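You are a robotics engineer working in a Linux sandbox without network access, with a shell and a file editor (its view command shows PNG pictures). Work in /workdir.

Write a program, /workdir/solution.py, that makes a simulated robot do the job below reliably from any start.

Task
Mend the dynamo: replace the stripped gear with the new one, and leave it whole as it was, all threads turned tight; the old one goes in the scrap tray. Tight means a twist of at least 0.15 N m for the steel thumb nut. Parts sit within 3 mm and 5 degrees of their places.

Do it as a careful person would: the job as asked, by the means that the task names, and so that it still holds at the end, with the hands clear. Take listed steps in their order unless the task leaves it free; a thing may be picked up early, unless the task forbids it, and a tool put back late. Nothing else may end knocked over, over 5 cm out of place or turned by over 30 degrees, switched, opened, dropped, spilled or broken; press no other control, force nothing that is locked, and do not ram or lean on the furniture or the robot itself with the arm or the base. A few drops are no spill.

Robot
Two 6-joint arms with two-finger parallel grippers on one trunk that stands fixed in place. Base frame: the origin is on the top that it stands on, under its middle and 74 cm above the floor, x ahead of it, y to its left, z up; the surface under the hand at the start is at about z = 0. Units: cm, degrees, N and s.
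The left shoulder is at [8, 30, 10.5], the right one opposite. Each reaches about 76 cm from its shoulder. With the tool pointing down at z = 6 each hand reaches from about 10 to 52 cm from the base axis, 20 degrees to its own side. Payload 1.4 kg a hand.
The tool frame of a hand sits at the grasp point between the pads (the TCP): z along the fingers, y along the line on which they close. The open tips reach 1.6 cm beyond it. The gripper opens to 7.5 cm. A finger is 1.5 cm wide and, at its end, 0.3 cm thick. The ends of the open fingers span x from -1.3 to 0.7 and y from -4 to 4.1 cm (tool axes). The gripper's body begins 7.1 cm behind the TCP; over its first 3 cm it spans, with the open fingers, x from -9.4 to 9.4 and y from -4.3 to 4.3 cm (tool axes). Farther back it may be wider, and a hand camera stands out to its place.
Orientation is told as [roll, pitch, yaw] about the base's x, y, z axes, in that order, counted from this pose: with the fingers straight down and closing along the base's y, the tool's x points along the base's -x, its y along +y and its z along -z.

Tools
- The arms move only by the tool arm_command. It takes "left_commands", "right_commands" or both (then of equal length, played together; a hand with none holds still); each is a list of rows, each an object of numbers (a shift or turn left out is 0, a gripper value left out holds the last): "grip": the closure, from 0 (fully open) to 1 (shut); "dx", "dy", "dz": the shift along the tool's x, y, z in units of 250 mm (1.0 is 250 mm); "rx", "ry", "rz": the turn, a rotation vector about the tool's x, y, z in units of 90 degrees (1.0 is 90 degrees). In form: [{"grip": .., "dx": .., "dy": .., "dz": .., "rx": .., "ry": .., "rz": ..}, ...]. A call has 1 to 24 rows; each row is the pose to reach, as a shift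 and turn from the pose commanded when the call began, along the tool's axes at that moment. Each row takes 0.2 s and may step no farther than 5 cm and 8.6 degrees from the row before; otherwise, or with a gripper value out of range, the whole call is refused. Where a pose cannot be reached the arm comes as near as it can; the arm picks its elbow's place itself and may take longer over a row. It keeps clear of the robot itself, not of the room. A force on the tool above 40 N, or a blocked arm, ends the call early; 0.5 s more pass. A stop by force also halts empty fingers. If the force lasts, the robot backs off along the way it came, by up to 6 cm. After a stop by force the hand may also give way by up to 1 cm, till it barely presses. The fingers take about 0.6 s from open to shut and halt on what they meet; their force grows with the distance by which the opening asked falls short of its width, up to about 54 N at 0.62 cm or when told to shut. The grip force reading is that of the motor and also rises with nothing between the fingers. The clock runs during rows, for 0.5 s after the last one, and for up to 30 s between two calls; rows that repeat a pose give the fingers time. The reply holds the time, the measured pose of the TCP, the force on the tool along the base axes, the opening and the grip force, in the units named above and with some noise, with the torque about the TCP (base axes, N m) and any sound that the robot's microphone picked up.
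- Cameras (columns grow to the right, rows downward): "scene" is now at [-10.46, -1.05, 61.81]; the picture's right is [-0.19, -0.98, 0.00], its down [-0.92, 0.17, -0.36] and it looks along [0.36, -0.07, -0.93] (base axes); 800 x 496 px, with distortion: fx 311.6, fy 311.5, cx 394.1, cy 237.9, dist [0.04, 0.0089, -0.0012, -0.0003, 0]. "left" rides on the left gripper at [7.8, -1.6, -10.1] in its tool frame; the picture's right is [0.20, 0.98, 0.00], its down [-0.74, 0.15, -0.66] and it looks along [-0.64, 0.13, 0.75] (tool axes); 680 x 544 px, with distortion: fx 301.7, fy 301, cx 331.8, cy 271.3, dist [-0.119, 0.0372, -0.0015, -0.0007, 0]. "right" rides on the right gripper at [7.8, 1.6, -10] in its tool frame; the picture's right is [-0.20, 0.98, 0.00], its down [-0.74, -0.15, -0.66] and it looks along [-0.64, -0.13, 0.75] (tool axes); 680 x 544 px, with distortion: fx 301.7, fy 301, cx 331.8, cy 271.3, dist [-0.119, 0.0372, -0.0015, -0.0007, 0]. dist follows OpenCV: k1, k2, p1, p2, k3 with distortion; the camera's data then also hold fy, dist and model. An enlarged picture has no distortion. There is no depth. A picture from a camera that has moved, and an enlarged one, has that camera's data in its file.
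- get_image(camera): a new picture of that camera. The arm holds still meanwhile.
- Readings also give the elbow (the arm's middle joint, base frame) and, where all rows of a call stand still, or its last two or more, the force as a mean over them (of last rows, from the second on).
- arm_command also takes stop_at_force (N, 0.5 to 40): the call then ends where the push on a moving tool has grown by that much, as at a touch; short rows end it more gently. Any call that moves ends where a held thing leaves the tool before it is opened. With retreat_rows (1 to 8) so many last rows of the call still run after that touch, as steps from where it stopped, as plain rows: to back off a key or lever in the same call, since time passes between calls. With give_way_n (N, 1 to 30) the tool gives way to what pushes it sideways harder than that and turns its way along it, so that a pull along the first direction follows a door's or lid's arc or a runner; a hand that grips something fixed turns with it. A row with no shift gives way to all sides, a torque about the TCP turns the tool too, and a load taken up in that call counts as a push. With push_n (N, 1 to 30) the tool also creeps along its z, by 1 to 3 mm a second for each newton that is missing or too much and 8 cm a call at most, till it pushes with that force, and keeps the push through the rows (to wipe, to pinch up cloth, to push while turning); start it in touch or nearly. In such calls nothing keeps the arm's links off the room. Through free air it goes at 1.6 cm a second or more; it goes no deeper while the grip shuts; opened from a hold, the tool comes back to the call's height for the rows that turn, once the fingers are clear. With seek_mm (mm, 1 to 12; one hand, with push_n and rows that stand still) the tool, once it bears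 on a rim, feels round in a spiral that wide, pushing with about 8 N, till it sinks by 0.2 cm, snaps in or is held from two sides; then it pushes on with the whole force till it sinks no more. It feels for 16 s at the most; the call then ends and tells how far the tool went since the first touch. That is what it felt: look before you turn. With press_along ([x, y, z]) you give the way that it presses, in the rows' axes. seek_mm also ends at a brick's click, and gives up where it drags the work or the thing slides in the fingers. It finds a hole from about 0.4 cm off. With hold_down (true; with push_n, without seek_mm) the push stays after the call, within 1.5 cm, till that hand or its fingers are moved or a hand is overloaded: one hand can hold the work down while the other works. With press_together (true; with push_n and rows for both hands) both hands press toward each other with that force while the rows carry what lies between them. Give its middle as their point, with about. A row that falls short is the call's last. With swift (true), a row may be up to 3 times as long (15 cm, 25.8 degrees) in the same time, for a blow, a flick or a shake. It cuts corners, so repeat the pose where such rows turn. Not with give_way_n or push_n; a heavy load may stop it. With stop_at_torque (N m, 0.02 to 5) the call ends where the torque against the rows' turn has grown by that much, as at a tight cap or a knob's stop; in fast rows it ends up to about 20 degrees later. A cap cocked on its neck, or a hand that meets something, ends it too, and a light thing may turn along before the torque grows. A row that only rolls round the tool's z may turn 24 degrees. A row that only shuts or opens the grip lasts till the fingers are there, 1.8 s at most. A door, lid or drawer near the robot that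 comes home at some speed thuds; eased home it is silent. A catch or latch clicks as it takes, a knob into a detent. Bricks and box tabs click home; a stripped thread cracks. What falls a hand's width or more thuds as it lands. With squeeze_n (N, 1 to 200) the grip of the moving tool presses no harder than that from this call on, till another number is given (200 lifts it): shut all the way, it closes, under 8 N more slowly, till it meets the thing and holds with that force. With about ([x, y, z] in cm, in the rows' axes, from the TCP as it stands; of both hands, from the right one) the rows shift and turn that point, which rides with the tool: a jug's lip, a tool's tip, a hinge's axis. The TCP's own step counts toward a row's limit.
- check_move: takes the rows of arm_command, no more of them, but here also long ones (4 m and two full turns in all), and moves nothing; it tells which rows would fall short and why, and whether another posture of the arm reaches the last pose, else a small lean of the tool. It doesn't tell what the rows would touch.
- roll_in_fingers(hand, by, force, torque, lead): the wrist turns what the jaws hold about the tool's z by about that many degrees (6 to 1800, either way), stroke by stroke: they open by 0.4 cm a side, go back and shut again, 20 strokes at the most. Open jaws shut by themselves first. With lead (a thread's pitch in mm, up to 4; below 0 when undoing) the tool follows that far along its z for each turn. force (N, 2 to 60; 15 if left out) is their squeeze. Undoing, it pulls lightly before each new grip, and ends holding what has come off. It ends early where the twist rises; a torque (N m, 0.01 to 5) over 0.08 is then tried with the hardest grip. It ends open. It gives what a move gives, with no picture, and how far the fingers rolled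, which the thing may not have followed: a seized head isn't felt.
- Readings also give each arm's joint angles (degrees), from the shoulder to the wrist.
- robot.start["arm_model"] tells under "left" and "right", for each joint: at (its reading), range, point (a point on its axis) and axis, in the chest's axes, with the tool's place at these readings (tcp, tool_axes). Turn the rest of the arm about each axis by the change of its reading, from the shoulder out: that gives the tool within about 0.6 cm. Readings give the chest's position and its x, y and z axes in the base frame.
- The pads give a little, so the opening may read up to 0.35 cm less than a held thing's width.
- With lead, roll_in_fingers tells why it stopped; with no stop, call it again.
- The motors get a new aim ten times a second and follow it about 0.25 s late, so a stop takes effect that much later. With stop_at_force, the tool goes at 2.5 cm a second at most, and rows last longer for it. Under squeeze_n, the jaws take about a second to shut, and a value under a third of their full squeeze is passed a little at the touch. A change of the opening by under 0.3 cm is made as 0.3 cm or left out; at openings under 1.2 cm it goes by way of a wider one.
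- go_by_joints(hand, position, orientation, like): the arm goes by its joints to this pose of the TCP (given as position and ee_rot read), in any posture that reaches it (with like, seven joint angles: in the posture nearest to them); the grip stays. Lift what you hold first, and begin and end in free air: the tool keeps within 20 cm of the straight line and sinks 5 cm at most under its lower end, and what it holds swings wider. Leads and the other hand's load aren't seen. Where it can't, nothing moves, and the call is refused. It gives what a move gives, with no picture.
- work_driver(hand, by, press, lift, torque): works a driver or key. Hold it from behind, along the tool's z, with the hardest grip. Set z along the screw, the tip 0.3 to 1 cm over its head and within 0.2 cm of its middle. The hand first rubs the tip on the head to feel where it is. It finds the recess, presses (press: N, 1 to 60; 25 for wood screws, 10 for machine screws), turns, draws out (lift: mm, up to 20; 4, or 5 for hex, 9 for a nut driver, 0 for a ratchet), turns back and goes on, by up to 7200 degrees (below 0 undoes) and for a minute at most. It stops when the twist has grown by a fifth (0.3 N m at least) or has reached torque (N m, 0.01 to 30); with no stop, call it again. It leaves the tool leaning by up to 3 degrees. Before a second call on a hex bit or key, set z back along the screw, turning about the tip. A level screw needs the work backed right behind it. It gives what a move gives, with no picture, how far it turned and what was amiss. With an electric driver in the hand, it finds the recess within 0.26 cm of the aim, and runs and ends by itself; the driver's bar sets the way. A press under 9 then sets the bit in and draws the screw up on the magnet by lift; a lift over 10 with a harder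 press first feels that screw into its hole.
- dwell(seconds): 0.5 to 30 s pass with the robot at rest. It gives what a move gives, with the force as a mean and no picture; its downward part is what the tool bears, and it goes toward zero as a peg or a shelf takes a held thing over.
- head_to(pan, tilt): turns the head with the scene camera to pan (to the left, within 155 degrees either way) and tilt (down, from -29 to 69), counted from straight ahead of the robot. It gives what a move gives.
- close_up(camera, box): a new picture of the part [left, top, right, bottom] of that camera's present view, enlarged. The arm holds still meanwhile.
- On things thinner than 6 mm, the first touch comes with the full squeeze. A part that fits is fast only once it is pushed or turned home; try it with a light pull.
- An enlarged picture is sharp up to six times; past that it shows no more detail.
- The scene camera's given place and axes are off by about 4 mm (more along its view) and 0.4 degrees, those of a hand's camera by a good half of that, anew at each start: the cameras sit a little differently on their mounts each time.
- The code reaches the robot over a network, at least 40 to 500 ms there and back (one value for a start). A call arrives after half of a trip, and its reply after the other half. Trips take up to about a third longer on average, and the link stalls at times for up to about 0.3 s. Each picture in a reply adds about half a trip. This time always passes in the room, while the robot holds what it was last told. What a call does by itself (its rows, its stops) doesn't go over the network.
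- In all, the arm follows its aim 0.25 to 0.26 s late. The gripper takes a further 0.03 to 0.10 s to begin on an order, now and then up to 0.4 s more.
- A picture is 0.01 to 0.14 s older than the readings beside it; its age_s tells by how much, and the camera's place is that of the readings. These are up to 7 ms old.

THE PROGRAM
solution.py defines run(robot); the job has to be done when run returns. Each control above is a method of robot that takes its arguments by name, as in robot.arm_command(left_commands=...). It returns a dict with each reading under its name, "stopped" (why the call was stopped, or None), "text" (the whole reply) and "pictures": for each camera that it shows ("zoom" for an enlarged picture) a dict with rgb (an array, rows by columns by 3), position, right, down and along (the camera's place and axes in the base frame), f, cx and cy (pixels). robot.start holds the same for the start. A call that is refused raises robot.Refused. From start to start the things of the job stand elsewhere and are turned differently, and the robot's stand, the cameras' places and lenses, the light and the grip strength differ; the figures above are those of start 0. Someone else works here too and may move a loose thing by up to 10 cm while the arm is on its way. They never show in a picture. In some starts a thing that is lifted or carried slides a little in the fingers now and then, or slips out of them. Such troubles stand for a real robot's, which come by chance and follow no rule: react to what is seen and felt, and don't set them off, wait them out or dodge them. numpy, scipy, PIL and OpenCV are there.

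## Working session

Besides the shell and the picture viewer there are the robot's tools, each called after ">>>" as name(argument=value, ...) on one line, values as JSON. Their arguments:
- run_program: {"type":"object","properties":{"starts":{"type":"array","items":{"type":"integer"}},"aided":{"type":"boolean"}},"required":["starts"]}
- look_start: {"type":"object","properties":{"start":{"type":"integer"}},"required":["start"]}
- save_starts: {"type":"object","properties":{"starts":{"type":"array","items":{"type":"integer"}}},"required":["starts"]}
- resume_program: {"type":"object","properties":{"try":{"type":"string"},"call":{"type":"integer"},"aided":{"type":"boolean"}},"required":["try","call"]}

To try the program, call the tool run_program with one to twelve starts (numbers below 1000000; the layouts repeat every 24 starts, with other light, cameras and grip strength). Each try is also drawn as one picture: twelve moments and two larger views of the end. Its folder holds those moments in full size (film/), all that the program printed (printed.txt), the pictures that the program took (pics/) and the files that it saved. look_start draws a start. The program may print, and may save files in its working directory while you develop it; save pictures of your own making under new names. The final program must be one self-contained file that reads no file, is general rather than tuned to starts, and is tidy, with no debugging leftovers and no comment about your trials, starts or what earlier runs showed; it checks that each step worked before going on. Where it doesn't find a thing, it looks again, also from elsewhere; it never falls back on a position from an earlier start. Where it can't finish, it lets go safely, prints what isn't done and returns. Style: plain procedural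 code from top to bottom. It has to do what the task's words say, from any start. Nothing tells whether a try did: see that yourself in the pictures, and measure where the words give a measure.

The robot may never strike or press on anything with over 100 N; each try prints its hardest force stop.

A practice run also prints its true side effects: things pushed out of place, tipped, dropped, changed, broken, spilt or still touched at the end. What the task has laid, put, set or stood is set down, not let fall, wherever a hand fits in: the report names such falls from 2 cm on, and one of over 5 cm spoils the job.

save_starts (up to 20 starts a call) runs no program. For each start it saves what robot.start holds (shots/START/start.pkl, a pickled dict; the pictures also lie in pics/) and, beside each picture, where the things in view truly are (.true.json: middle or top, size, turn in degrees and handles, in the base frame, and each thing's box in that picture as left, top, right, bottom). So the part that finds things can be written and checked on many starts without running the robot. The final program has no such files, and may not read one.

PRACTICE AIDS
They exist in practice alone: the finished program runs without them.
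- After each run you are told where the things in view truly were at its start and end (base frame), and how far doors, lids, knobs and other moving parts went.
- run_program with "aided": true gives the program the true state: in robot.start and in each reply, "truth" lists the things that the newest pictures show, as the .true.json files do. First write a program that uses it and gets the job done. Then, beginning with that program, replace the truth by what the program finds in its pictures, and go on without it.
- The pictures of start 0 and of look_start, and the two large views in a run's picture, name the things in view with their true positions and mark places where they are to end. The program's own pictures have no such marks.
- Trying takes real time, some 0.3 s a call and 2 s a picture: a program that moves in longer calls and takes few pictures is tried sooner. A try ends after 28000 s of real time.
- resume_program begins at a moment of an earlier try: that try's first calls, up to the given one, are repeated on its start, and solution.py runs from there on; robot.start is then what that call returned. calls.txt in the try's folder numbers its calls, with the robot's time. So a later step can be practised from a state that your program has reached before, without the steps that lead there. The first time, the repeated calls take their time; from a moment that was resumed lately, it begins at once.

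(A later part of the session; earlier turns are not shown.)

>>> run_program(starts=[0,2,3,5,6,7,8,10,11,12,13,15], aided=true)

```text
start 0: the program ran to its end; ended at 87 s after 61 calls; force stops 0; side effects: none; picture: runs/025_start0/film.png
truly, at the start (base frame, cm): dynamo case middle [19.1, 4.2, 3.6], turned -77.0 degrees; large gear middle [18.4, 7.7, 5.7], turned -77.0 degrees; new gear middle [21.0, 31.0, 1.3], turned 90.0 degrees; cover bar middle [19.1, 4.2, 6.2], turned -77.0 degrees; steel thumb nut middle [16.9, 14.0, 7.2], turned -77.0 degrees; steel thumb nut middle [21.3, -5.5, 7.2], turned -77.0 degrees; hand knob middle [18.4, 7.7, 7.8], turned -77.0 degrees; stripped gear middle [19.6, 2.8, 4.9], turned -68.0 degrees; scrap tray inside top [21.4, -21.1, 0.4], turned -90.0 degrees; spares tray middle [21.0, 31.0, 0.6], turned -90.0 degrees; scrap tray middle [21.4, -21.1, 1.2], turned -90.0 degrees; dynamo leaflet middle [39.5, 0.1, 13.3], turned -91.0 degrees; tape measure middle [65.0, -43.0, 3.3], turned -70.0 degrees; offcut bin middle [62.0, -58.0, 6.3], turned -90.0 degrees; orange t-shirt middle [28.9, 64.7, 3.1], its own corners (two of the hem, then the upper outer ends) [[32.1, 65.8, 0.9], [29.5, 66.5, 0.1], [23.1, 73.3, 0.1], [31.6, 54.7, 0.2]], the middle of its top edge [24.5, 63.0, 0.2], 21% lying open; magnifying glass middle [63.0, 66.0, 0.9], turned -65.0 degrees
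truly, at the end (base frame, cm): dynamo case middle [19.1, 4.2, 3.6], turned -77.0 degrees; large gear middle [18.4, 7.6, 5.7], turned -77.0 degrees; new gear middle [21.0, 31.0, 1.3], turned 90.0 degrees; cover bar middle [19.1, 4.2, 6.2], turned -77.0 degrees; steel thumb nut middle [16.9, 14.0, 7.2], turned -77.0 degrees; steel thumb nut middle [21.3, -5.5, 7.2], turned -77.0 degrees; hand knob middle [12.8, 46.9, 1.1], turned 89.0 degrees; stripped gear middle [19.6, 2.8, 4.9], turned -68.0 degrees; scrap tray inside top [21.4, -21.1, 0.4], turned -90.0 degrees; spares tray middle [21.0, 31.0, 0.6], turned -90.0 degrees; scrap tray middle [21.4, -21.1, 1.2], turned -90.0 degrees; tape measure middle [65.0, -43.0, 3.3], turned -70.0 degrees; dynamo leaflet middle [39.5, 0.1, 13.3], turned -91.0 degrees; orange t-shirt middle [28.9, 64.7, 3.1], its own corners (two of the hem, then the upper outer ends) [[32.1, 65.8, 0.9], [29.5, 66.5, 0.1], [23.1, 73.3, 0.1], [31.6, 54.7, 0.2]], the middle of its top edge [24.5, 63.0, 0.2], 21% lying open; offcut bin middle [62.0, -58.0, 6.3], turned -90.0 degrees
FAILED 2 taking the left nut off the left hand does not get to its place on the dynamo

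start 2: the program did not end by itself; ended at 18071 s after 21927 calls; force stops 0; side effects: dynamo wheel is still touched; picture: runs/025_start2/film.png
truly, at the start (base frame, cm): dynamo case middle [17.8, 4.3, 3.6], turned -81.0 degrees; large gear middle [17.3, 7.8, 5.7], turned -81.0 degrees; new gear middle [21.0, 31.0, 1.3], turned 90.0 degrees; cover bar middle [17.8, 4.3, 6.2], turned -81.0 degrees; steel thumb nut middle [16.2, 14.2, 7.2], turned -81.0 degrees; steel thumb nut middle [19.4, -5.5, 7.2], turned -81.0 degrees; hand knob middle [17.3, 7.8, 7.8], turned -81.0 degrees; stripped gear middle [18.2, 2.8, 4.9], turned -72.0 degrees; scrap tray inside top [21.5, -19.1, 0.4], turned -87.0 degrees; spares tray middle [21.0, 31.0, 0.6], turned -90.0 degrees; scrap tray middle [21.5, -19.1, 1.2], turned -87.0 degrees; dynamo leaflet middle [40.0, 0.8, 13.3], turned -87.0 degrees; tape measure middle [65.0, -43.0, 3.3], turned -70.0 degrees; offcut bin middle [62.0, -58.0, 6.3], turned -90.0 degrees; orange t-shirt middle [28.9, 64.7, 3.1], its own corners (two of the hem, then the upper outer ends) [[32.1, 65.8, 0.9], [29.5, 66.5, 0.1], [23.1, 73.3, 0.1], [31.6, 54.7, 0.2]], the middle of its top edge [24.5, 63.0, 0.2], 21% lying open; magnifying glass middle [63.0, 66.0, 0.9], turned -65.0 degrees
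truly, at the end (base frame, cm): dynamo case middle [17.9, 4.6, 3.6], turned -83.0 degrees; large gear middle [17.5, 8.0, 5.7], turned -83.0 degrees; new gear middle [18.1, 3.0, 4.9], turned -38.0 degrees; cover bar middle [17.9, 4.6, 6.2], turned -83.0 degrees; steel thumb nut middle [16.7, 14.5, 7.2], turned -47.0 degrees; steel thumb nut middle [19.1, -5.4, 7.2], turned 108.0 degrees; hand knob middle [10.2, 37.8, 10.5], turned -34.0 degrees; stripped gear middle [21.0, -19.8, 1.3], turned -159.0 degrees; scrap tray inside top [21.5, -19.1, 0.4], turned -87.0 degrees; scrap tray middle [21.5, -19.1, 1.2], turned -87.0 degrees; spares tray middle [21.0, 31.0, 0.6], turned -90.0 degrees; orange t-shirt middle [28.9, 64.7, 3.1], its own corners (two of the hem, then the upper outer ends) [[32.1, 65.8, 0.9], [29.5, 66.5, 0.1], [23.1, 73.3, 0.1], [31.6, 54.7, 0.2]], the middle of its top edge [24.5, 63.0, 0.2], 21% lying open; dynamo leaflet middle [40.0, 0.8, 13.3], turned -87.0 degrees

start 3: the program ran to its end; ended at 971 s after 536 calls; force stops 0; side effects: none; picture: runs/025_start3/film.png
truly, at the start (base frame, cm): dynamo case middle [17.7, 8.6, 3.6], turned -104.0 degrees; large gear middle [18.5, 12.0, 5.7], turned -104.0 degrees; new gear middle [21.0, 31.0, 1.3], turned 90.0 degrees; cover bar middle [17.7, 8.6, 6.2], turned -104.0 degrees; steel thumb nut middle [20.0, 18.4, 7.2], turned -104.0 degrees; steel thumb nut middle [15.3, -1.1, 7.2], turned -104.0 degrees; hand knob middle [18.5, 12.0, 7.8], turned -104.0 degrees; stripped gear middle [17.4, 7.1, 4.9], turned -95.0 degrees; scrap tray inside top [22.5, -14.9, 0.4], turned -89.0 degrees; spares tray middle [21.0, 31.0, 0.6], turned -90.0 degrees; scrap tray middle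 [22.5, -14.9, 1.2], turned -89.0 degrees; dynamo leaflet middle [40.3, 2.1, 13.3], turned -92.0 degrees; tape measure middle [65.0, -43.0, 3.3], turned -70.0 degrees; offcut bin middle [62.0, -58.0, 6.3], turned -90.0 degrees; orange t-shirt middle [28.9, 64.7, 3.1], its own corners (two of the hem, then the upper outer ends) [[32.1, 65.8, 0.9], [29.5, 66.5, 0.1], [23.1, 73.3, 0.1], [31.6, 54.7, 0.2]], the middle of its top edge [24.5, 63.0, 0.2], 21% lying open; magnifying glass middle [63.0, 66.0, 0.9], turned -65.0 degrees
truly, at the end (base frame, cm): dynamo case middle [17.7, 9.0, 3.6], turned -105.0 degrees; large gear middle [18.6, 12.4, 5.7], turned -105.0 degrees; new gear middle [17.3, 7.6, 4.9], turned -60.0 degrees; cover bar middle [17.6, 9.0, 6.2], turned -105.0 degrees; steel thumb nut middle [20.3, 18.7, 7.2], turned -62.0 degrees; steel thumb nut middle [15.0, -0.6, 7.2], turned 90.0 degrees; hand knob middle [18.6, 12.4, 7.8], turned -105.0 degrees; stripped gear middle [22.1, -15.5, 1.3], turned -148.0 degrees; scrap tray inside top [22.5, -14.9, 0.4], turned -89.0 degrees; spares tray middle [21.0, 31.0, 0.6], turned -90.0 degrees; scrap tray middle [22.5, -14.9, 1.2], turned -89.0 degrees; dynamo leaflet middle [40.3, 2.1, 13.3], turned -92.0 degrees; orange t-shirt middle [28.9, 64.7, 3.1], its own corners (two of the hem, then the upper outer ends) [[32.1, 65.8, 0.9], [29.5, 66.5, 0.1], [23.1, 73.3, 0.1], [31.6, 54.7, 0.2]], the middle of its top edge [24.5, 63.0, 0.2], 21% lying open
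ALL DONE

start 5: the program did not end by itself; ended at 22512 s after 14408 calls; force stops 0; side effects: dynamo wheel is still touched; picture: runs/025_start5/film.png
truly, at the start (base frame, cm): dynamo case middle [18.4, 9.3, 3.6], turned -77.0 degrees; large gear middle [17.7, 12.7, 5.7], turned -77.0 degrees; new gear middle [21.0, 31.0, 1.3], turned 90.0 degrees; cover bar middle [18.4, 9.3, 6.2], turned -77.0 degrees; steel thumb nut middle [16.2, 19.1, 7.2], turned -77.0 degrees; steel thumb nut middle [20.7, -0.4, 7.2], turned -77.0 degrees; hand knob middle [17.7, 12.7, 7.8], turned -77.0 degrees; stripped gear middle [18.9, 7.9, 4.9], turned -68.0 degrees; scrap tray inside top [16.9, -11.8, 0.4], turned -3.0 degrees; spares tray middle [21.0, 31.0, 0.6], turned -90.0 degrees; dynamo leaflet middle [40.1, -1.9, 13.3], turned -89.0 degrees; tape measure middle [65.0, -43.0, 3.3], turned -70.0 degrees; scrap tray middle [16.9, -11.8, 1.2], turned -3.0 degrees; offcut bin middle [62.0, -58.0, 6.3], turned -90.0 degrees; orange t-shirt middle [28.9, 64.7, 3.1], its own corners (two of the hem, then the upper outer ends) [[32.1, 65.8, 0.9], [29.5, 66.5, 0.1], [23.1, 73.3, 0.1], [31.6, 54.7, 0.2]], the middle of its top edge [24.5, 63.0, 0.2], 21% lying open; magnifying glass middle [63.0, 66.0, 0.9], turned -65.0 degrees
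truly, at the end (base frame, cm): dynamo case middle [18.4, 9.3, 3.6], turned -77.0 degrees; large gear middle [17.7, 12.7, 5.7], turned -77.0 degrees; cover bar middle [18.4, 9.3, 6.2], turned -77.0 degrees; steel thumb nut middle [16.2, 19.1, 7.2], turned -77.0 degrees; steel thumb nut middle [20.7, -0.4, 7.2], turned -77.0 degrees; hand knob middle [14.1, 26.6, 10.6], turned -9.0 degrees; stripped gear middle [18.9, 7.9, 4.9], turned -68.0 degrees; scrap tray inside top [16.9, -11.8, 0.4], turned -3.0 degrees; spares tray middle [21.0, 31.0, 0.6], turned -90.0 degrees; dynamo leaflet middle [40.1, -1.9, 13.3], turned -89.0 degrees; tape measure middle [65.0, -43.0, 3.3], turned -70.0 degrees; scrap tray middle [16.9, -11.8, 1.2], turned -3.0 degrees; offcut bin middle [62.0, -58.0, 6.3], turned -90.0 degrees; orange t-shirt middle [28.9, 64.7, 3.1], its own corners (two of the hem, then the upper outer ends) [[32.1, 65.8, 0.9], [29.5, 66.5, 0.1], [23.1, 73.3, 0.1], [31.6, 54.7, 0.2]], the middle of its top edge [24.5, 63.0, 0.2], 21% lying open

start 6: the program ran to its end; ended at 860 s after 558 calls; force stops 0; side effects: none; picture: runs/025_start6/film.png
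truly, at the start (base frame, cm): dynamo case middle [21.3, 10.0, 3.6], turned -83.0 degrees; large gear middle [20.9, 13.4, 5.7], turned -83.0 degrees; new gear middle [21.0, 31.0, 1.3], turned 90.0 degrees; cover bar middle [21.3, 10.0, 6.2], turned -83.0 degrees; steel thumb nut middle [20.1, 19.9, 7.2], turned -83.0 degrees; steel thumb nut middle [22.5, 0.0, 7.2], turned -83.0 degrees; hand knob middle [20.9, 13.4, 7.8], turned -83.0 degrees; stripped gear middle [21.6, 8.5, 4.9], turned -74.0 degrees; scrap tray inside top [20.8, -11.8, 0.4], turned 162.0 degrees; spares tray middle [21.0, 31.0, 0.6], turned -90.0 degrees; scrap tray middle [20.8, -11.8, 1.2], turned 162.0 degrees; dynamo leaflet middle [40.1, 0.8, 13.3], turned -90.0 degrees; tape measure middle [65.0, -43.0, 3.3], turned -70.0 degrees; offcut bin middle [62.0, -58.0, 6.3], turned -90.0 degrees; orange t-shirt middle [28.9, 64.7, 3.1], its own corners (two of the hem, then the upper outer ends) [[32.1, 65.8, 0.9], [29.5, 66.5, 0.1], [23.1, 73.3, 0.1], [31.6, 54.7, 0.2]], the middle of its top edge [24.5, 63.0, 0.2], 21% lying open; magnifying glass middle [63.0, 66.0, 0.9], turned -65.0 degrees
truly, at the end (base frame, cm): dynamo case middle [20.6, 10.4, 3.6], turned -79.0 degrees; large gear middle [20.0, 13.9, 5.7], turned -79.0 degrees; new gear middle [20.9, 8.9, 4.9], turned -34.0 degrees; cover bar middle [20.7, 10.5, 6.2], turned -79.0 degrees; steel thumb nut middle [18.8, 20.2, 7.2], turned -37.0 degrees; steel thumb nut middle [22.5, 0.6, 7.2], turned 32.0 degrees; hand knob middle [20.0, 13.9, 7.8], turned -79.0 degrees; stripped gear middle [20.4, -12.6, 1.3], turned -144.0 degrees; scrap tray inside top [20.8, -11.8, 0.4], turned 162.0 degrees; spares tray middle [21.0, 31.0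, 0.6], turned -90.0 degrees; scrap tray middle [20.8, -11.8, 1.2], turned 162.0 degrees; dynamo leaflet middle [40.1, 0.8, 13.3], turned -90.0 degrees; orange t-shirt middle [28.9, 64.7, 3.1], its own corners (two of the hem, then the upper outer ends) [[32.1, 65.8, 0.9], [29.5, 66.5, 0.1], [23.1, 73.3, 0.1], [31.6, 54.7, 0.2]], the middle of its top edge [24.5, 63.0, 0.2], 21% lying open
ALL DONE

start 7: the program ran to its end; ended at 883 s after 531 calls; force stops 0; side effects: none; picture: runs/025_start7/film.png
truly, at the start (base frame, cm): dynamo case middle [18.4, 7.0, 3.6], turned -83.0 degrees; large gear middle [18.0, 10.5, 5.7], turned -83.0 degrees; new gear middle [21.0, 31.0, 1.3], turned 90.0 degrees; cover bar middle [18.4, 7.0, 6.2], turned -83.0 degrees; steel thumb nut middle [17.2, 17.0, 7.2], turned -83.0 degrees; steel thumb nut middle [19.7, -2.9, 7.2], turned -83.0 degrees; hand knob middle [18.0, 10.5, 7.8], turned -83.0 degrees; stripped gear middle [18.8, 5.6, 4.9], turned -74.0 degrees; scrap tray inside top [21.2, -20.2, 0.4], turned -92.0 degrees; spares tray middle [21.0, 31.0, 0.6], turned -90.0 degrees; scrap tray middle [21.2, -20.2, 1.2], turned -92.0 degrees; orange t-shirt middle [28.9, 64.7, 3.1], its own corners (two of the hem, then the upper outer ends) [[32.1, 65.8, 0.9], [29.5, 66.5, 0.1], [23.1, 73.3, 0.1], [31.6, 54.7, 0.2]], the middle of its top edge [24.5, 63.0, 0.2], 21% lying open; tape measure middle [65.0, -43.0, 3.3], turned -70.0 degrees; dynamo leaflet middle [39.9, 6.9, 13.3], turned -87.0 degrees; magnifying glass middle [63.0, 66.0, 0.9], turned -65.0 degrees; offcut bin middle [62.0, -58.0, 6.3], turned -90.0 degrees
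truly, at the end (base frame, cm): dynamo case middle [18.3, 7.2, 3.6], turned -83.0 degrees; large gear middle [17.9, 10.7, 5.7], turned -83.0 degrees; new gear middle [18.5, 5.6, 4.9], turned -38.0 degrees; cover bar middle [18.3, 7.2, 6.2], turned -83.0 degrees; steel thumb nut middle [17.1, 17.1, 7.2], turned -33.0 degrees; steel thumb nut middle [19.6, -2.7, 7.2], turned 90.0 degrees; hand knob middle [17.9, 10.7, 7.8], turned -82.0 degrees; stripped gear middle [20.7, -19.9, 1.3], turned -156.0 degrees; scrap tray inside top [21.2, -20.2, 0.4], turned -92.0 degrees; spares tray middle [21.0, 31.0, 0.6], turned -90.0 degrees; scrap tray middle [21.2, -20.2, 1.2], turned -92.0 degrees; dynamo leaflet middle [39.9, 6.9, 13.3], turned -87.0 degrees; orange t-shirt middle [28.9, 64.7, 3.1], its own corners (two of the hem, then the upper outer ends) [[32.1, 65.8, 0.9], [29.5, 66.5, 0.1], [23.1, 73.3, 0.1], [31.6, 54.7, 0.2]], the middle of its top edge [24.5, 63.0, 0.2], 21% lying open
ALL DONE

start 8: the program ran to its end; ended at 983 s after 572 calls; force stops 0; side effects: none; picture: runs/025_start8/film.png
truly, at the start (base frame, cm): dynamo case middle [16.3, 10.3, 3.6], turned -98.0 degrees; large gear middle [16.8, 13.8, 5.7], turned -98.0 degrees; new gear middle [21.0, 31.0, 1.3], turned 90.0 degrees; cover bar middle [16.3, 10.3, 6.2], turned -98.0 degrees; steel thumb nut middle [17.7, 20.2, 7.2], turned -98.0 degrees; steel thumb nut middle [14.9, 0.4, 7.2], turned -98.0 degrees; hand knob middle [16.8, 13.8, 7.8], turned -98.0 degrees; stripped gear middle [16.2, 8.8, 4.9], turned -89.0 degrees; scrap tray inside top [21.0, -17.5, 0.4], turned -90.0 degrees; spares tray middle [21.0, 31.0, 0.6], turned -90.0 degrees; scrap tray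 middle [21.0, -17.5, 1.2], turned -90.0 degrees; orange t-shirt middle [28.9, 64.7, 3.1], its own corners (two of the hem, then the upper outer ends) [[32.1, 65.8, 0.9], [29.5, 66.5, 0.1], [23.1, 73.3, 0.1], [31.6, 54.7, 0.2]], the middle of its top edge [24.5, 63.0, 0.2], 21% lying open; tape measure middle [65.0, -43.0, 3.3], turned -70.0 degrees; dynamo leaflet middle [39.7, 2.7, 13.3], turned -85.0 degrees; magnifying glass middle [63.0, 66.0, 0.9], turned -65.0 degrees; offcut bin middle [62.0, -58.0, 6.3], turned -90.0 degrees
truly, at the end (base frame, cm): dynamo case middle [15.6, 10.7, 3.6], turned -95.0 degrees; large gear middle [15.9, 14.2, 5.7], turned -94.0 degrees; new gear middle [15.5, 9.1, 4.9], turned -52.0 degrees; cover bar middle [15.6, 10.7, 6.2], turned -95.0 degrees; steel thumb nut middle [16.5, 20.7, 7.2], turned -16.0 degrees; steel thumb nut middle [14.8, 0.7, 7.2], turned 101.0 degrees; hand knob middle [15.9, 14.2, 7.8], turned -95.0 degrees; stripped gear middle [20.7, -18.1, 1.3], turned -152.0 degrees; scrap tray inside top [21.0, -17.5, 0.4], turned -90.0 degrees; spares tray middle [21.0, 31.0, 0.6], turned -90.0 degrees; scrap tray middle [21.0, -17.5, 1.2], turned -90.0 degrees; dynamo leaflet middle [39.7, 2.7, 13.3], turned -85.0 degrees; orange t-shirt middle [28.9, 64.7, 3.1], its own corners (two of the hem, then the upper outer ends) [[32.1, 65.8, 0.9], [29.5, 66.5, 0.1], [23.1, 73.3, 0.1], [31.6, 54.7, 0.2]], the middle of its top edge [24.5, 63.0, 0.2], 21% lying open
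ALL DONE

start 10: the program ran to its end; ended at 840 s after 529 calls; force stops 0; side effects: none; picture: runs/025_start10/film.png
truly, at the start (base frame, cm): dynamo case middle [15.4, 5.3, 3.6], turned -72.0 degrees; large gear middle [14.3, 8.6, 5.7], turned -72.0 degrees; new gear middle [21.0, 31.0, 1.3], turned 90.0 degrees; cover bar middle [15.4, 5.3, 6.2], turned -72.0 degrees; steel thumb nut middle [12.2, 14.8, 7.2], turned -72.0 degrees; steel thumb nut middle [18.5, -4.2, 7.2], turned -72.0 degrees; hand knob middle [14.3, 8.6, 7.8], turned -72.0 degrees; stripped gear middle [16.0, 3.9, 4.9], turned -63.0 degrees; scrap tray inside top [22.8, -20.7, 0.4], turned -91.0 degrees; spares tray middle [21.0, 31.0, 0.6], turned -90.0 degrees; scrap tray middle [22.8, -20.7, 1.2], turned -91.0 degrees; dynamo leaflet middle [39.8, -1.9, 13.3], turned -90.0 degrees; tape measure middle [65.0, -43.0, 3.3], turned -70.0 degrees; offcut bin middle [62.0, -58.0, 6.3], turned -90.0 degrees; orange t-shirt middle [28.9, 64.7, 3.1], its own corners (two of the hem, then the upper outer ends) [[32.1, 65.8, 0.9], [29.5, 66.5, 0.1], [23.1, 73.3, 0.1], [31.6, 54.7, 0.2]], the middle of its top edge [24.5, 63.0, 0.2], 21% lying open; magnifying glass middle [63.0, 66.0, 0.9], turned -65.0 degrees
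truly, at the end (base frame, cm): dynamo case middle [15.3, 5.4, 3.6], turned -73.0 degrees; large gear middle [14.2, 8.8, 5.7], turned -73.0 degrees; new gear middle [15.7, 4.0, 4.9], turned -27.0 degrees; cover bar middle [15.3, 5.4, 6.2], turned -73.0 degrees; steel thumb nut middle [12.3, 15.0, 7.2], turned -6.0 degrees; steel thumb nut middle [18.2, -4.1, 7.2], turned 115.0 degrees; hand knob middle [14.2, 8.8, 7.8], turned -73.0 degrees; stripped gear middle [22.3, -21.4, 1.3], turned 153.0 degrees; scrap tray inside top [22.8, -20.7, 0.4], turned -91.0 degrees; spares tray middle [21.0, 31.0, 0.6], turned -90.0 degrees; scrap tray middle [22.8, -20.7, 1.2], turned -91.0 degrees; dynamo leaflet middle [39.8, -1.9, 13.3], turned -90.0 degrees; orange t-shirt middle [28.9, 64.7, 3.1], its own corners (two of the hem, then the upper outer ends) [[32.1, 65.8, 0.9], [29.5, 66.5, 0.1], [23.1, 73.3, 0.1], [31.6, 54.7, 0.2]], the middle of its top edge [24.5, 63.0, 0.2], 21% lying open
ALL DONE

start 11: the program ran to its end; ended at 42 s after 30 calls; force stops 0; side effects: dynamo wheel is still touched; picture: runs/025_start11/film.png
truly, at the start (base frame, cm): dynamo case middle [15.2, 6.7, 3.6], turned -93.0 degrees; large gear middle [15.4, 10.2, 5.7], turned -93.0 degrees; new gear middle [21.0, 31.0, 1.3], turned 90.0 degrees; cover bar middle [15.2, 6.7, 6.2], turned -93.0 degrees; steel thumb nut middle [15.7, 16.7, 7.2], turned -93.0 degrees; steel thumb nut middle [14.8, -3.3, 7.2], turned -93.0 degrees; hand knob middle [15.4, 10.2, 7.8], turned -93.0 degrees; stripped gear middle [15.3, 5.2, 4.9], turned -84.0 degrees; scrap tray inside top [21.0, -17.5, 0.4], turned -90.0 degrees; spares tray middle [21.0, 31.0, 0.6], turned -90.0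 degrees; dynamo leaflet middle [38.5, 7.7, 13.3], turned -92.0 degrees; scrap tray middle [21.0, -17.5, 1.2], turned -90.0 degrees; tape measure middle [65.0, -43.0, 3.3], turned -70.0 degrees; offcut bin middle [62.0, -58.0, 6.3], turned -90.0 degrees; orange t-shirt middle [28.9, 64.7, 3.1], its own corners (two of the hem, then the upper outer ends) [[32.1, 65.8, 0.9], [29.5, 66.5, 0.1], [23.1, 73.3, 0.1], [31.6, 54.7, 0.2]], the middle of its top edge [24.5, 63.0, 0.2], 21% lying open
truly, at the end (base frame, cm): dynamo case middle [15.2, 6.7, 3.6], turned -93.0 degrees; large gear middle [15.4, 10.2, 5.7], turned -93.0 degrees; new gear middle [21.0, 31.0, 1.3], turned 90.0 degrees; cover bar middle [15.2, 6.7, 6.2], turned -93.0 degrees; steel thumb nut middle [15.7, 16.7, 7.2], turned -93.0 degrees; steel thumb nut middle [14.8, -3.3, 7.2], turned -93.0 degrees; hand knob middle [15.5, 10.1, 10.8], turned -93.0 degrees; stripped gear middle [15.3, 5.2, 4.9], turned -84.0 degrees; scrap tray inside top [21.0, -17.5, 0.4], turned -90.0 degrees; dynamo leaflet middle [38.5, 7.7, 13.3], turned -92.0 degrees; spares tray middle [21.0, 31.0, 0.6], turned -90.0 degrees; scrap tray middle [21.0, -17.5, 1.2], turned -90.0 degrees; tape measure middle [65.0, -43.0, 3.3], turned -70.0 degrees; offcut bin middle [62.0, -58.0, 6.3], turned -90.0 degrees
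FAILED 1 taking the knob off the knob is out of reach

start 12: the program ran to its end; ended at 866 s after 563 calls; force stops 0; side effects: none; picture: runs/025_start12/film.png
truly, at the start (base frame, cm): dynamo case middle [19.4, 9.1, 3.6], turned -79.0 degrees; large gear middle [18.7, 12.5, 5.7], turned -79.0 degrees; new gear middle [21.0, 31.0, 1.3], turned 90.0 degrees; cover bar middle [19.4, 9.1, 6.2], turned -79.0 degrees; steel thumb nut middle [17.4, 18.9, 7.2], turned -79.0 degrees; steel thumb nut middle [21.4, -0.7, 7.2], turned -79.0 degrees; hand knob middle [18.7, 12.5, 7.8], turned -79.0 degrees; stripped gear middle [19.8, 7.6, 4.9], turned -70.0 degrees; scrap tray inside top [21.0, -20.3, 0.4], turned -79.0 degrees; spares tray middle [21.0, 31.0, 0.6], turned -90.0 degrees; scrap tray middle [21.0, -20.3, 1.2], turned -79.0 degrees; dynamo leaflet middle [39.9, 7.3, 13.3], turned -90.0 degrees; tape measure middle [65.0, -43.0, 3.3], turned -70.0 degrees; orange t-shirt middle [28.9, 64.7, 3.1], its own corners (two of the hem, then the upper outer ends) [[32.1, 65.8, 0.9], [29.5, 66.5, 0.1], [23.1, 73.3, 0.1], [31.6, 54.7, 0.2]], the middle of its top edge [24.5, 63.0, 0.2], 21% lying open; offcut bin middle [62.0, -58.0, 6.3], turned -90.0 degrees
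truly, at the end (base frame, cm): dynamo case middle [19.0, 9.3, 3.6], turned -78.0 degrees; large gear middle [18.2, 12.7, 5.7], turned -78.0 degrees; new gear middle [19.3, 7.8, 4.9], turned -34.0 degrees; cover bar middle [18.9, 9.3, 6.2], turned -78.0 degrees; steel thumb nut middle [16.8, 19.1, 7.2], turned -24.0 degrees; steel thumb nut middle [21.1, -0.5, 7.2], turned 78.0 degrees; hand knob middle [18.2, 12.7, 7.8], turned -78.0 degrees; stripped gear middle [20.1, -20.4, 1.3], turned 156.0 degrees; scrap tray inside top [21.0, -20.3, 0.4], turned -79.0 degrees; spares tray middle [21.0, 31.0, 0.6], turned -90.0 degrees; scrap tray middle [21.0, -20.3, 1.2], turned -79.0 degrees; dynamo leaflet middle [39.9, 7.3, 13.3], turned -90.0 degrees; orange t-shirt middle [28.9, 64.7, 3.1], its own corners (two of the hem, then the upper outer ends) [[32.1, 65.8, 0.9], [29.5, 66.5, 0.1], [23.1, 73.3, 0.1], [31.6, 54.7, 0.2]], the middle of its top edge [24.5, 63.0, 0.2], 21% lying open
ALL DONE

start 13: the program ran to its end; ended at 1113 s after 543 calls; force stops 0; side effects: none; picture: runs/025_start13/film.png
truly, at the start (base frame, cm): dynamo case middle [21.1, 6.0, 3.6], turned -82.0 degrees; large gear middle [20.7, 9.5, 5.7], turned -82.0 degrees; new gear middle [21.0, 31.0, 1.3], turned 90.0 degrees; cover bar middle [21.1, 6.0, 6.2], turned -82.0 degrees; steel thumb nut middle [19.7, 15.9, 7.2], turned -82.0 degrees; steel thumb nut middle [22.5, -3.9, 7.2], turned -82.0 degrees; hand knob middle [20.7, 9.5, 7.8], turned -82.0 degrees; stripped gear middle [21.5, 4.5, 4.9], turned -73.0 degrees; scrap tray inside top [21.6, -16.1, 0.4], turned -72.0 degrees; spares tray middle [21.0, 31.0, 0.6], turned -90.0 degrees; dynamo leaflet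 middle [40.0, 7.0, 13.3], turned -90.0 degrees; scrap tray middle [21.6, -16.1, 1.2], turned -72.0 degrees; tape measure middle [65.0, -43.0, 3.3], turned -70.0 degrees; orange t-shirt middle [28.9, 64.7, 3.1], its own corners (two of the hem, then the upper outer ends) [[32.1, 65.8, 0.9], [29.5, 66.5, 0.1], [23.1, 73.3, 0.1], [31.6, 54.7, 0.2]], the middle of its top edge [24.5, 63.0, 0.2], 21% lying open; offcut bin middle [62.0, -58.0, 6.3], turned -90.0 degrees
truly, at the end (base frame, cm): dynamo case middle [20.7, 6.6, 3.6], turned -81.0 degrees; large gear middle [20.2, 10.0, 5.7], turned -82.0 degrees; new gear middle [20.9, 5.0, 4.9], turned -38.0 degrees; cover bar middle [20.7, 6.5, 6.2], turned -81.0 degrees; steel thumb nut middle [19.2, 16.4, 7.2], turned -60.0 degrees; steel thumb nut middle [22.2, -3.3, 7.2], turned 99.0 degrees; hand knob middle [20.2, 10.0, 7.8], turned -81.0 degrees; stripped gear middle [21.7, -16.5, 1.3], turned -148.0 degrees; scrap tray inside top [21.6, -16.1, 0.4], turned -72.0 degrees; spares tray middle [21.0, 31.0, 0.6], turned -90.0 degrees; scrap tray middle [21.6, -16.1, 1.2], turned -72.0 degrees; dynamo leaflet middle [40.0, 7.0, 13.3], turned -90.0 degrees; orange t-shirt middle [28.9, 64.7, 3.1], its own corners (two of the hem, then the upper outer ends) [[32.1, 65.8, 0.9], [29.5, 66.5, 0.1], [23.1, 73.3, 0.1], [31.6, 54.7, 0.2]], the middle of its top edge [24.5, 63.0, 0.2], 21% lying open
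ALL DONE

start 15: the program ran to its end; ended at 36 s after 30 calls; force stops 0; side effects: dynamo wheel is still touched; picture: runs/025_start15/film.png
truly, at the start (base frame, cm): dynamo case middle [14.6, 8.0, 3.6], turned -93.0 degrees; large gear middle [14.8, 11.5, 5.7], turned -93.0 degrees; new gear middle [21.0, 36.0, 1.3], turned 90.0 degrees; cover bar middle [14.6, 8.0, 6.2], turned -93.0 degrees; steel thumb nut middle [15.2, 17.9, 7.2], turned -93.0 degrees; steel thumb nut middle [14.1, -2.0, 7.2], turned -93.0 degrees; hand knob middle [14.8, 11.5, 7.8], turned -93.0 degrees; stripped gear middle [14.7, 6.4, 4.9], turned -84.0 degrees; scrap tray inside top [21.0, -12.5, 0.4], turned -90.0 degrees; spares tray middle [21.0, 36.0, 0.6], turned -90.0 degrees; dynamo leaflet middle [40.1, 7.4, 13.3], turned -95.0 degrees; tape measure middle [65.0, -38.0, 3.3], turned -70.0 degrees; scrap tray middle [21.0, -12.5, 1.2], turned -90.0 degrees; offcut bin middle [62.0, -53.0, 6.3], turned -90.0 degrees; orange t-shirt middle [28.9, 69.7, 3.1], its own corners (two of the hem, then the upper outer ends) [[32.1, 70.8, 0.9], [29.5, 71.5, 0.1], [23.1, 78.3, 0.1], [31.6, 59.7, 0.2]], the middle of its top edge [24.5, 68.0, 0.2], 21% lying open
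truly, at the end (base frame, cm): dynamo case middle [14.6, 8.0, 3.6], turned -93.0 degrees; large gear middle [14.8, 11.4, 5.7], turned -93.0 degrees; new gear middle [21.0, 36.0, 1.3], turned 90.0 degrees; cover bar middle [14.6, 8.0, 6.2], turned -93.0 degrees; steel thumb nut middle [15.2, 17.9, 7.2], turned -93.0 degrees; steel thumb nut middle [14.1, -2.0, 7.2], turned -93.0 degrees; hand knob middle [14.9, 11.4, 10.7], turned -93.0 degrees; stripped gear middle [14.7, 6.4, 4.9], turned -84.0 degrees; scrap tray inside top [21.0, -12.5, 0.4], turned -90.0 degrees; dynamo leaflet middle [40.1, 7.4, 13.3], turned -95.0 degrees; scrap tray middle [21.0, -12.5, 1.2], turned -90.0 degrees; tape measure middle [65.0, -38.0, 3.3], turned -70.0 degrees; spares tray middle [21.0, 36.0, 0.6], turned -90.0 degrees; offcut bin middle [62.0, -53.0, 6.3], turned -90.0 degrees
FAILED 1 taking the knob off the knob is out of reach
```

```bash
cd /workdir/runs; for s in 0 11 15; do echo "### $s"; tail -32 025_start$s/trace.txt | grep -v '^ \|File' | cut -c1-260 | tail -18; done; for s in 2 5; do echo "### $s"; grep -n "=====" 025_start$s/trace.txt | tail -1; grep -A12 "=====" 025_start$s/trace.txt | tail -13 | cut -c1-330; ls 025_start$s; done
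```

```text
### 0
[46 72s w79] ODD left [14.6 31.2 11. ]  ["left hand out of reach, approached as far as the arm can: row 1 (row 1: the arm would meet the robot's body; short by 1.0 cm and 7.0 degrees)"] w 4.22 F [0.4, 0.6, 1.1]
[47 72s w81]   settle [-12.42 -12.57   2.61   0.25  -0.06 138.86]
[49 76s w83] ODD left [14.6 31.2 11. ]  ["left hand out of reach, approached as far as the arm can: row 1 (row 1: the arm would meet the robot's body; short by 1.0 cm and 7.0 degrees)"] w 4.22 F [0.3, 0.3, 0.7]
[50 76s w84]   settle [-12.43 -12.58   2.61   0.25  -0.03 138.86]
[52 78s w86] ODD left [14.6 31.2 11. ]  ["left hand out of reach, approached as far as the arm can: row 1 (row 1: the arm would meet the robot's body; short by 1.0 cm and 7.0 degrees)"] w 4.22 F [0.8, 0.4, 0.7]
[53 78s w88]   settle [-12.45 -12.58   2.6    0.3   -0.03 138.86]
[55 81s w90] ODD left [14.7 31.2 11. ]  ["left hand out of reach, approached as far as the arm can: row 1 (row 1: the arm would meet the robot's body; short by 0.9 cm and 7.0 degrees)"] w 4.22 F [0.8, -0.4, -0.3]
[56 81s w91]   settle [-12.51 -12.54   2.59   0.32   0.01 138.59]
[58 84s w94] ODD left [14.7 31.3 11. ]  ["left hand out of reach, approached as far as the arm can: row 1 (row 1: the arm would meet the robot's body; short by 1.0 cm and 7.0 degrees)"] w 4.22 F [1.8, 0.1, 0.7]
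[59 84s w95]   settle [-12.52 -12.54   2.59   0.32   0.03 138.59]
[61 87s w97] ODD left [14.7 31.2 11. ]  ["left hand out of reach, approached as far as the arm can: row 1 (row 1: the arm would meet the robot's body; short by 1.0 cm and 7.0 degrees)"] w 4.22 F [-0.4, 0.2, -0.4]
[61 87s w97]         ~~~~^^
<run_path>.Trouble: the left hand does not get to its place on the dynamo

[61 87s w97] FAILED 2 taking the left nut off the left hand does not get to its place on the dynamo
### 11
[0 0s w0] ===== 0 finding the dynamo and the new gear
[0 0s w1] SCENE [ 15.395   7.19  -92.923]
[0 0s w1] tray 0.81 [ 21.3 -17.4]
[11 18s w20] case left 0 surprise 0.0 [0. 0. 0. 0. 0. 0.]
[11 18s w20] spot new gear 0.97 0.75 [21.   30.58  0.3   0.    0.    0.  ] [21.16 30.63  0.3   0.07 -0.01  0.35]
[11 18s w20] ===== 1 taking the knob off
[13 22s w23] bare knob 0.994 [12.2 47.   0.   0.   0.   0. ]
[17 30s w29]   settle [ 0.01 -0.09  2.04  0.37 -0.05  0.09]
[19 33s w32]   settle [-0.01 -0.03  0.04  0.45  0.02  0.02]
[20 35s w34]   grip knob 4.44 40.1
[21 38s w38] ODD left [15.8  9.8 10.9]  ['heard: pop'] w 4.44 F [-0.8, 0.8, -2.2]
[22 38s w39] raised 124 [-3.57  0.03  0.02]
[30 39s w45] Traceback (most recent call last):
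<run_path>.Trouble: the knob is out of reach

[30 39s w45] FAILED 1 taking the knob off the knob is out of reach
### 15
[0 0s w0] ===== 0 finding the dynamo and the new gear
[0 0s w1] SCENE [ 15.099   8.188 -93.519]
[0 0s w1] tray 0.8 [ 21.6 -12.6]
[11 16s w18] case left 2 surprise 0.7 [ 0.21 -0.03 -0.01 -0.01  0.04  0.06]
[11 16s w18] spot new gear 0.88 0.75 [20.56 35.7   0.3   0.    0.    0.  ] [20.71 35.91  0.3   0.08  0.02  0.26]
[11 16s w18] ===== 1 taking the knob off
[13 18s w22] bare knob 0.99 [11.2 47.2  0.   0.   0.   0. ]
[17 27s w28]   settle [-0.05 -0.09  2.22  0.06 -0.03  0.12]
[19 29s w31]   settle [-0.07 -0.07  0.13  0.06 -0.12 -0.03]
[20 31s w34]   grip knob 4.42 37.1
[21 33s w37] ODD left [15.  11.1 10.8]  ['heard: pop'] w 4.42 F [-0.4, 0.7, -1.4]
[22 33s w38] raised 115 [-3.52 -0.    0.02]
[30 35s w42] Traceback (most recent call last):
<run_path>.Trouble: the knob is out of reach

[30 35s w42] FAILED 1 taking the knob off the knob is out of reach
### 2
223:[483 798s w1088] ===== 10 pressing the knob on
[483 798s w1088] ===== 10 pressing the knob on
[486 801s w1092] case left 0 surprise 0.0 [0. 0. 0. 0. 0. 0.]
[486 801s w1092] spot knob 0.99 0.78 [15.25 45.8   0.    0.    0.    0.  ] [15.04 45.7  -0.01  0.    0.02  1.21]
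[489 802s w1095] closely knob 0.03 [15.7  46.06  0.13  0.    0.07  4.1 ]
[492 805s w1097] case left 0 surprise 0.0 [0. 0. 0. 0. 0. 0.]
[492 805s w1098] spot knob 0.71 0.83 [ 6.04 49.6   0.    0.    0.    1.21] [ 5.72 49.49 -0.01 -0.01  0.02  1.56]
[496 808s w1101] closely knob 0.69 [ 5.83 49.26  0.13  0.7   0.26  1.41]
[498 812s w1103]   lower 0.0 [-0.1, 0.2, 1.7] False
[499 814s w1105]   grip knob 4.45 35.1
[501 815s w1107] in hand knob 1 0.65 [-0.    0.06  0.13  0.23  0.86 -0.12]
[503 818s w1109] ODD left [ 9.1 38.  11.5]  ["left hand out of reach, approached as far as the arm can: row 5 (row 5: the arm would meet the robot's body; short by 0.7 cm and 1.0 degrees)"] w 4.45 F [-0.2, 2.0, 2.7]
[504 818s w1111] in hand knob 1 0.67 [-0.    0.06  0.14  0.3   1.06 -0.05]
[505 818s w1112] case left 0 surprise 0.6 [ 0.09  0.1   0.07 -0.09  0.1   0.06]
calls.txt
ck_0.pkl
ck_1.pkl
ck_10.pkl
ck_2.pkl
ck_3.pkl
ck_4.pkl
ck_5.pkl
ck_6.pkl
ck_7.pkl
ck_8.pkl
ck_9.pkl
film
film.png
pics
printed.txt
solution.py
trace.txt
### 5
8:[11 19s w23] ===== 1 taking the knob off
[11 19s w23] ===== 1 taking the knob off
[13 22s w26] bare knob 0.991 [11.2 47.2  0.   0.   0.   0. ]
[16 30s w32]   settle [-0.02 -0.07  2.12  0.49  0.1   0.4 ]
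[18 33s w35]   settle [ 0.01 -0.05  0.09  0.27 -0.29  0.06]
[19 36s w38]   grip knob 4.43 35.3
[20 38s w42] ODD left [20.3 12.3 10.8]  ['heard: pop'] w 4.43 F [-0.4, 0.5, -2.2]
[21 38s w44] raised 115 [-3.55  0.03 -0.02]
[27 45s w50] ODD left [16.9 26.5 11.9]  ["left hand out of reach, approached as far as the arm can: row 8 (row 8: the arm would meet the robot's body; short by 0.4 cm and 2.0 degrees)"] w 4.43 F [2.3, -1.8, 2.9]
[28 46s w51] ODD left [16.9 26.5 11.9]  ["left hand out of reach, approached as far as the arm can: row 1 (row 1: the arm would meet the robot's body; short by 1.7 cm and 7.0 degrees)"] w 4.43 F [1.3, -1.4, 1.5]
[29 47s w52] ODD left [16.9 26.5 11.9]  ["left hand out of reach, approached as far as the arm can: row 2 (row 2: the arm would meet the robot's body; short by 0.3 cm and 1.0 degrees)"] w 4.43 F [2.1, -0.7, 0.9]
[30 49s w54] ODD left [16.9 26.5 11.9]  ["left hand out of reach, approached as far as the arm can: row 3 (row 3: the arm would meet the robot's body; short by 0.4 cm and 1.0 degrees)"] w 4.43 F [2.1, -0.3, 0.5]
[31 50s w56] ODD left [16.9 26.5 11.9]  ["left hand out of reach, approached as far as the arm can: row 3 (row 3: the arm would meet the robot's body; short by 0.4 cm and 2.0 degrees)"] w 4.43 F [1.8, -0.9, 1.6]
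[32 52s w58] ODD left [16.9 26.5 11.9]  ["left hand out of reach, approached as far as the arm can: row 3 (row 3: the arm would meet the robot's body; short by 0.4 cm and 2.0 degrees)"] w 4.43 F [1.5, -0.8, 0.9]
calls.txt
ck_0.pkl
ck_1.pkl
film
film.png
pics
printed.txt
solution.py
trace.txt
```

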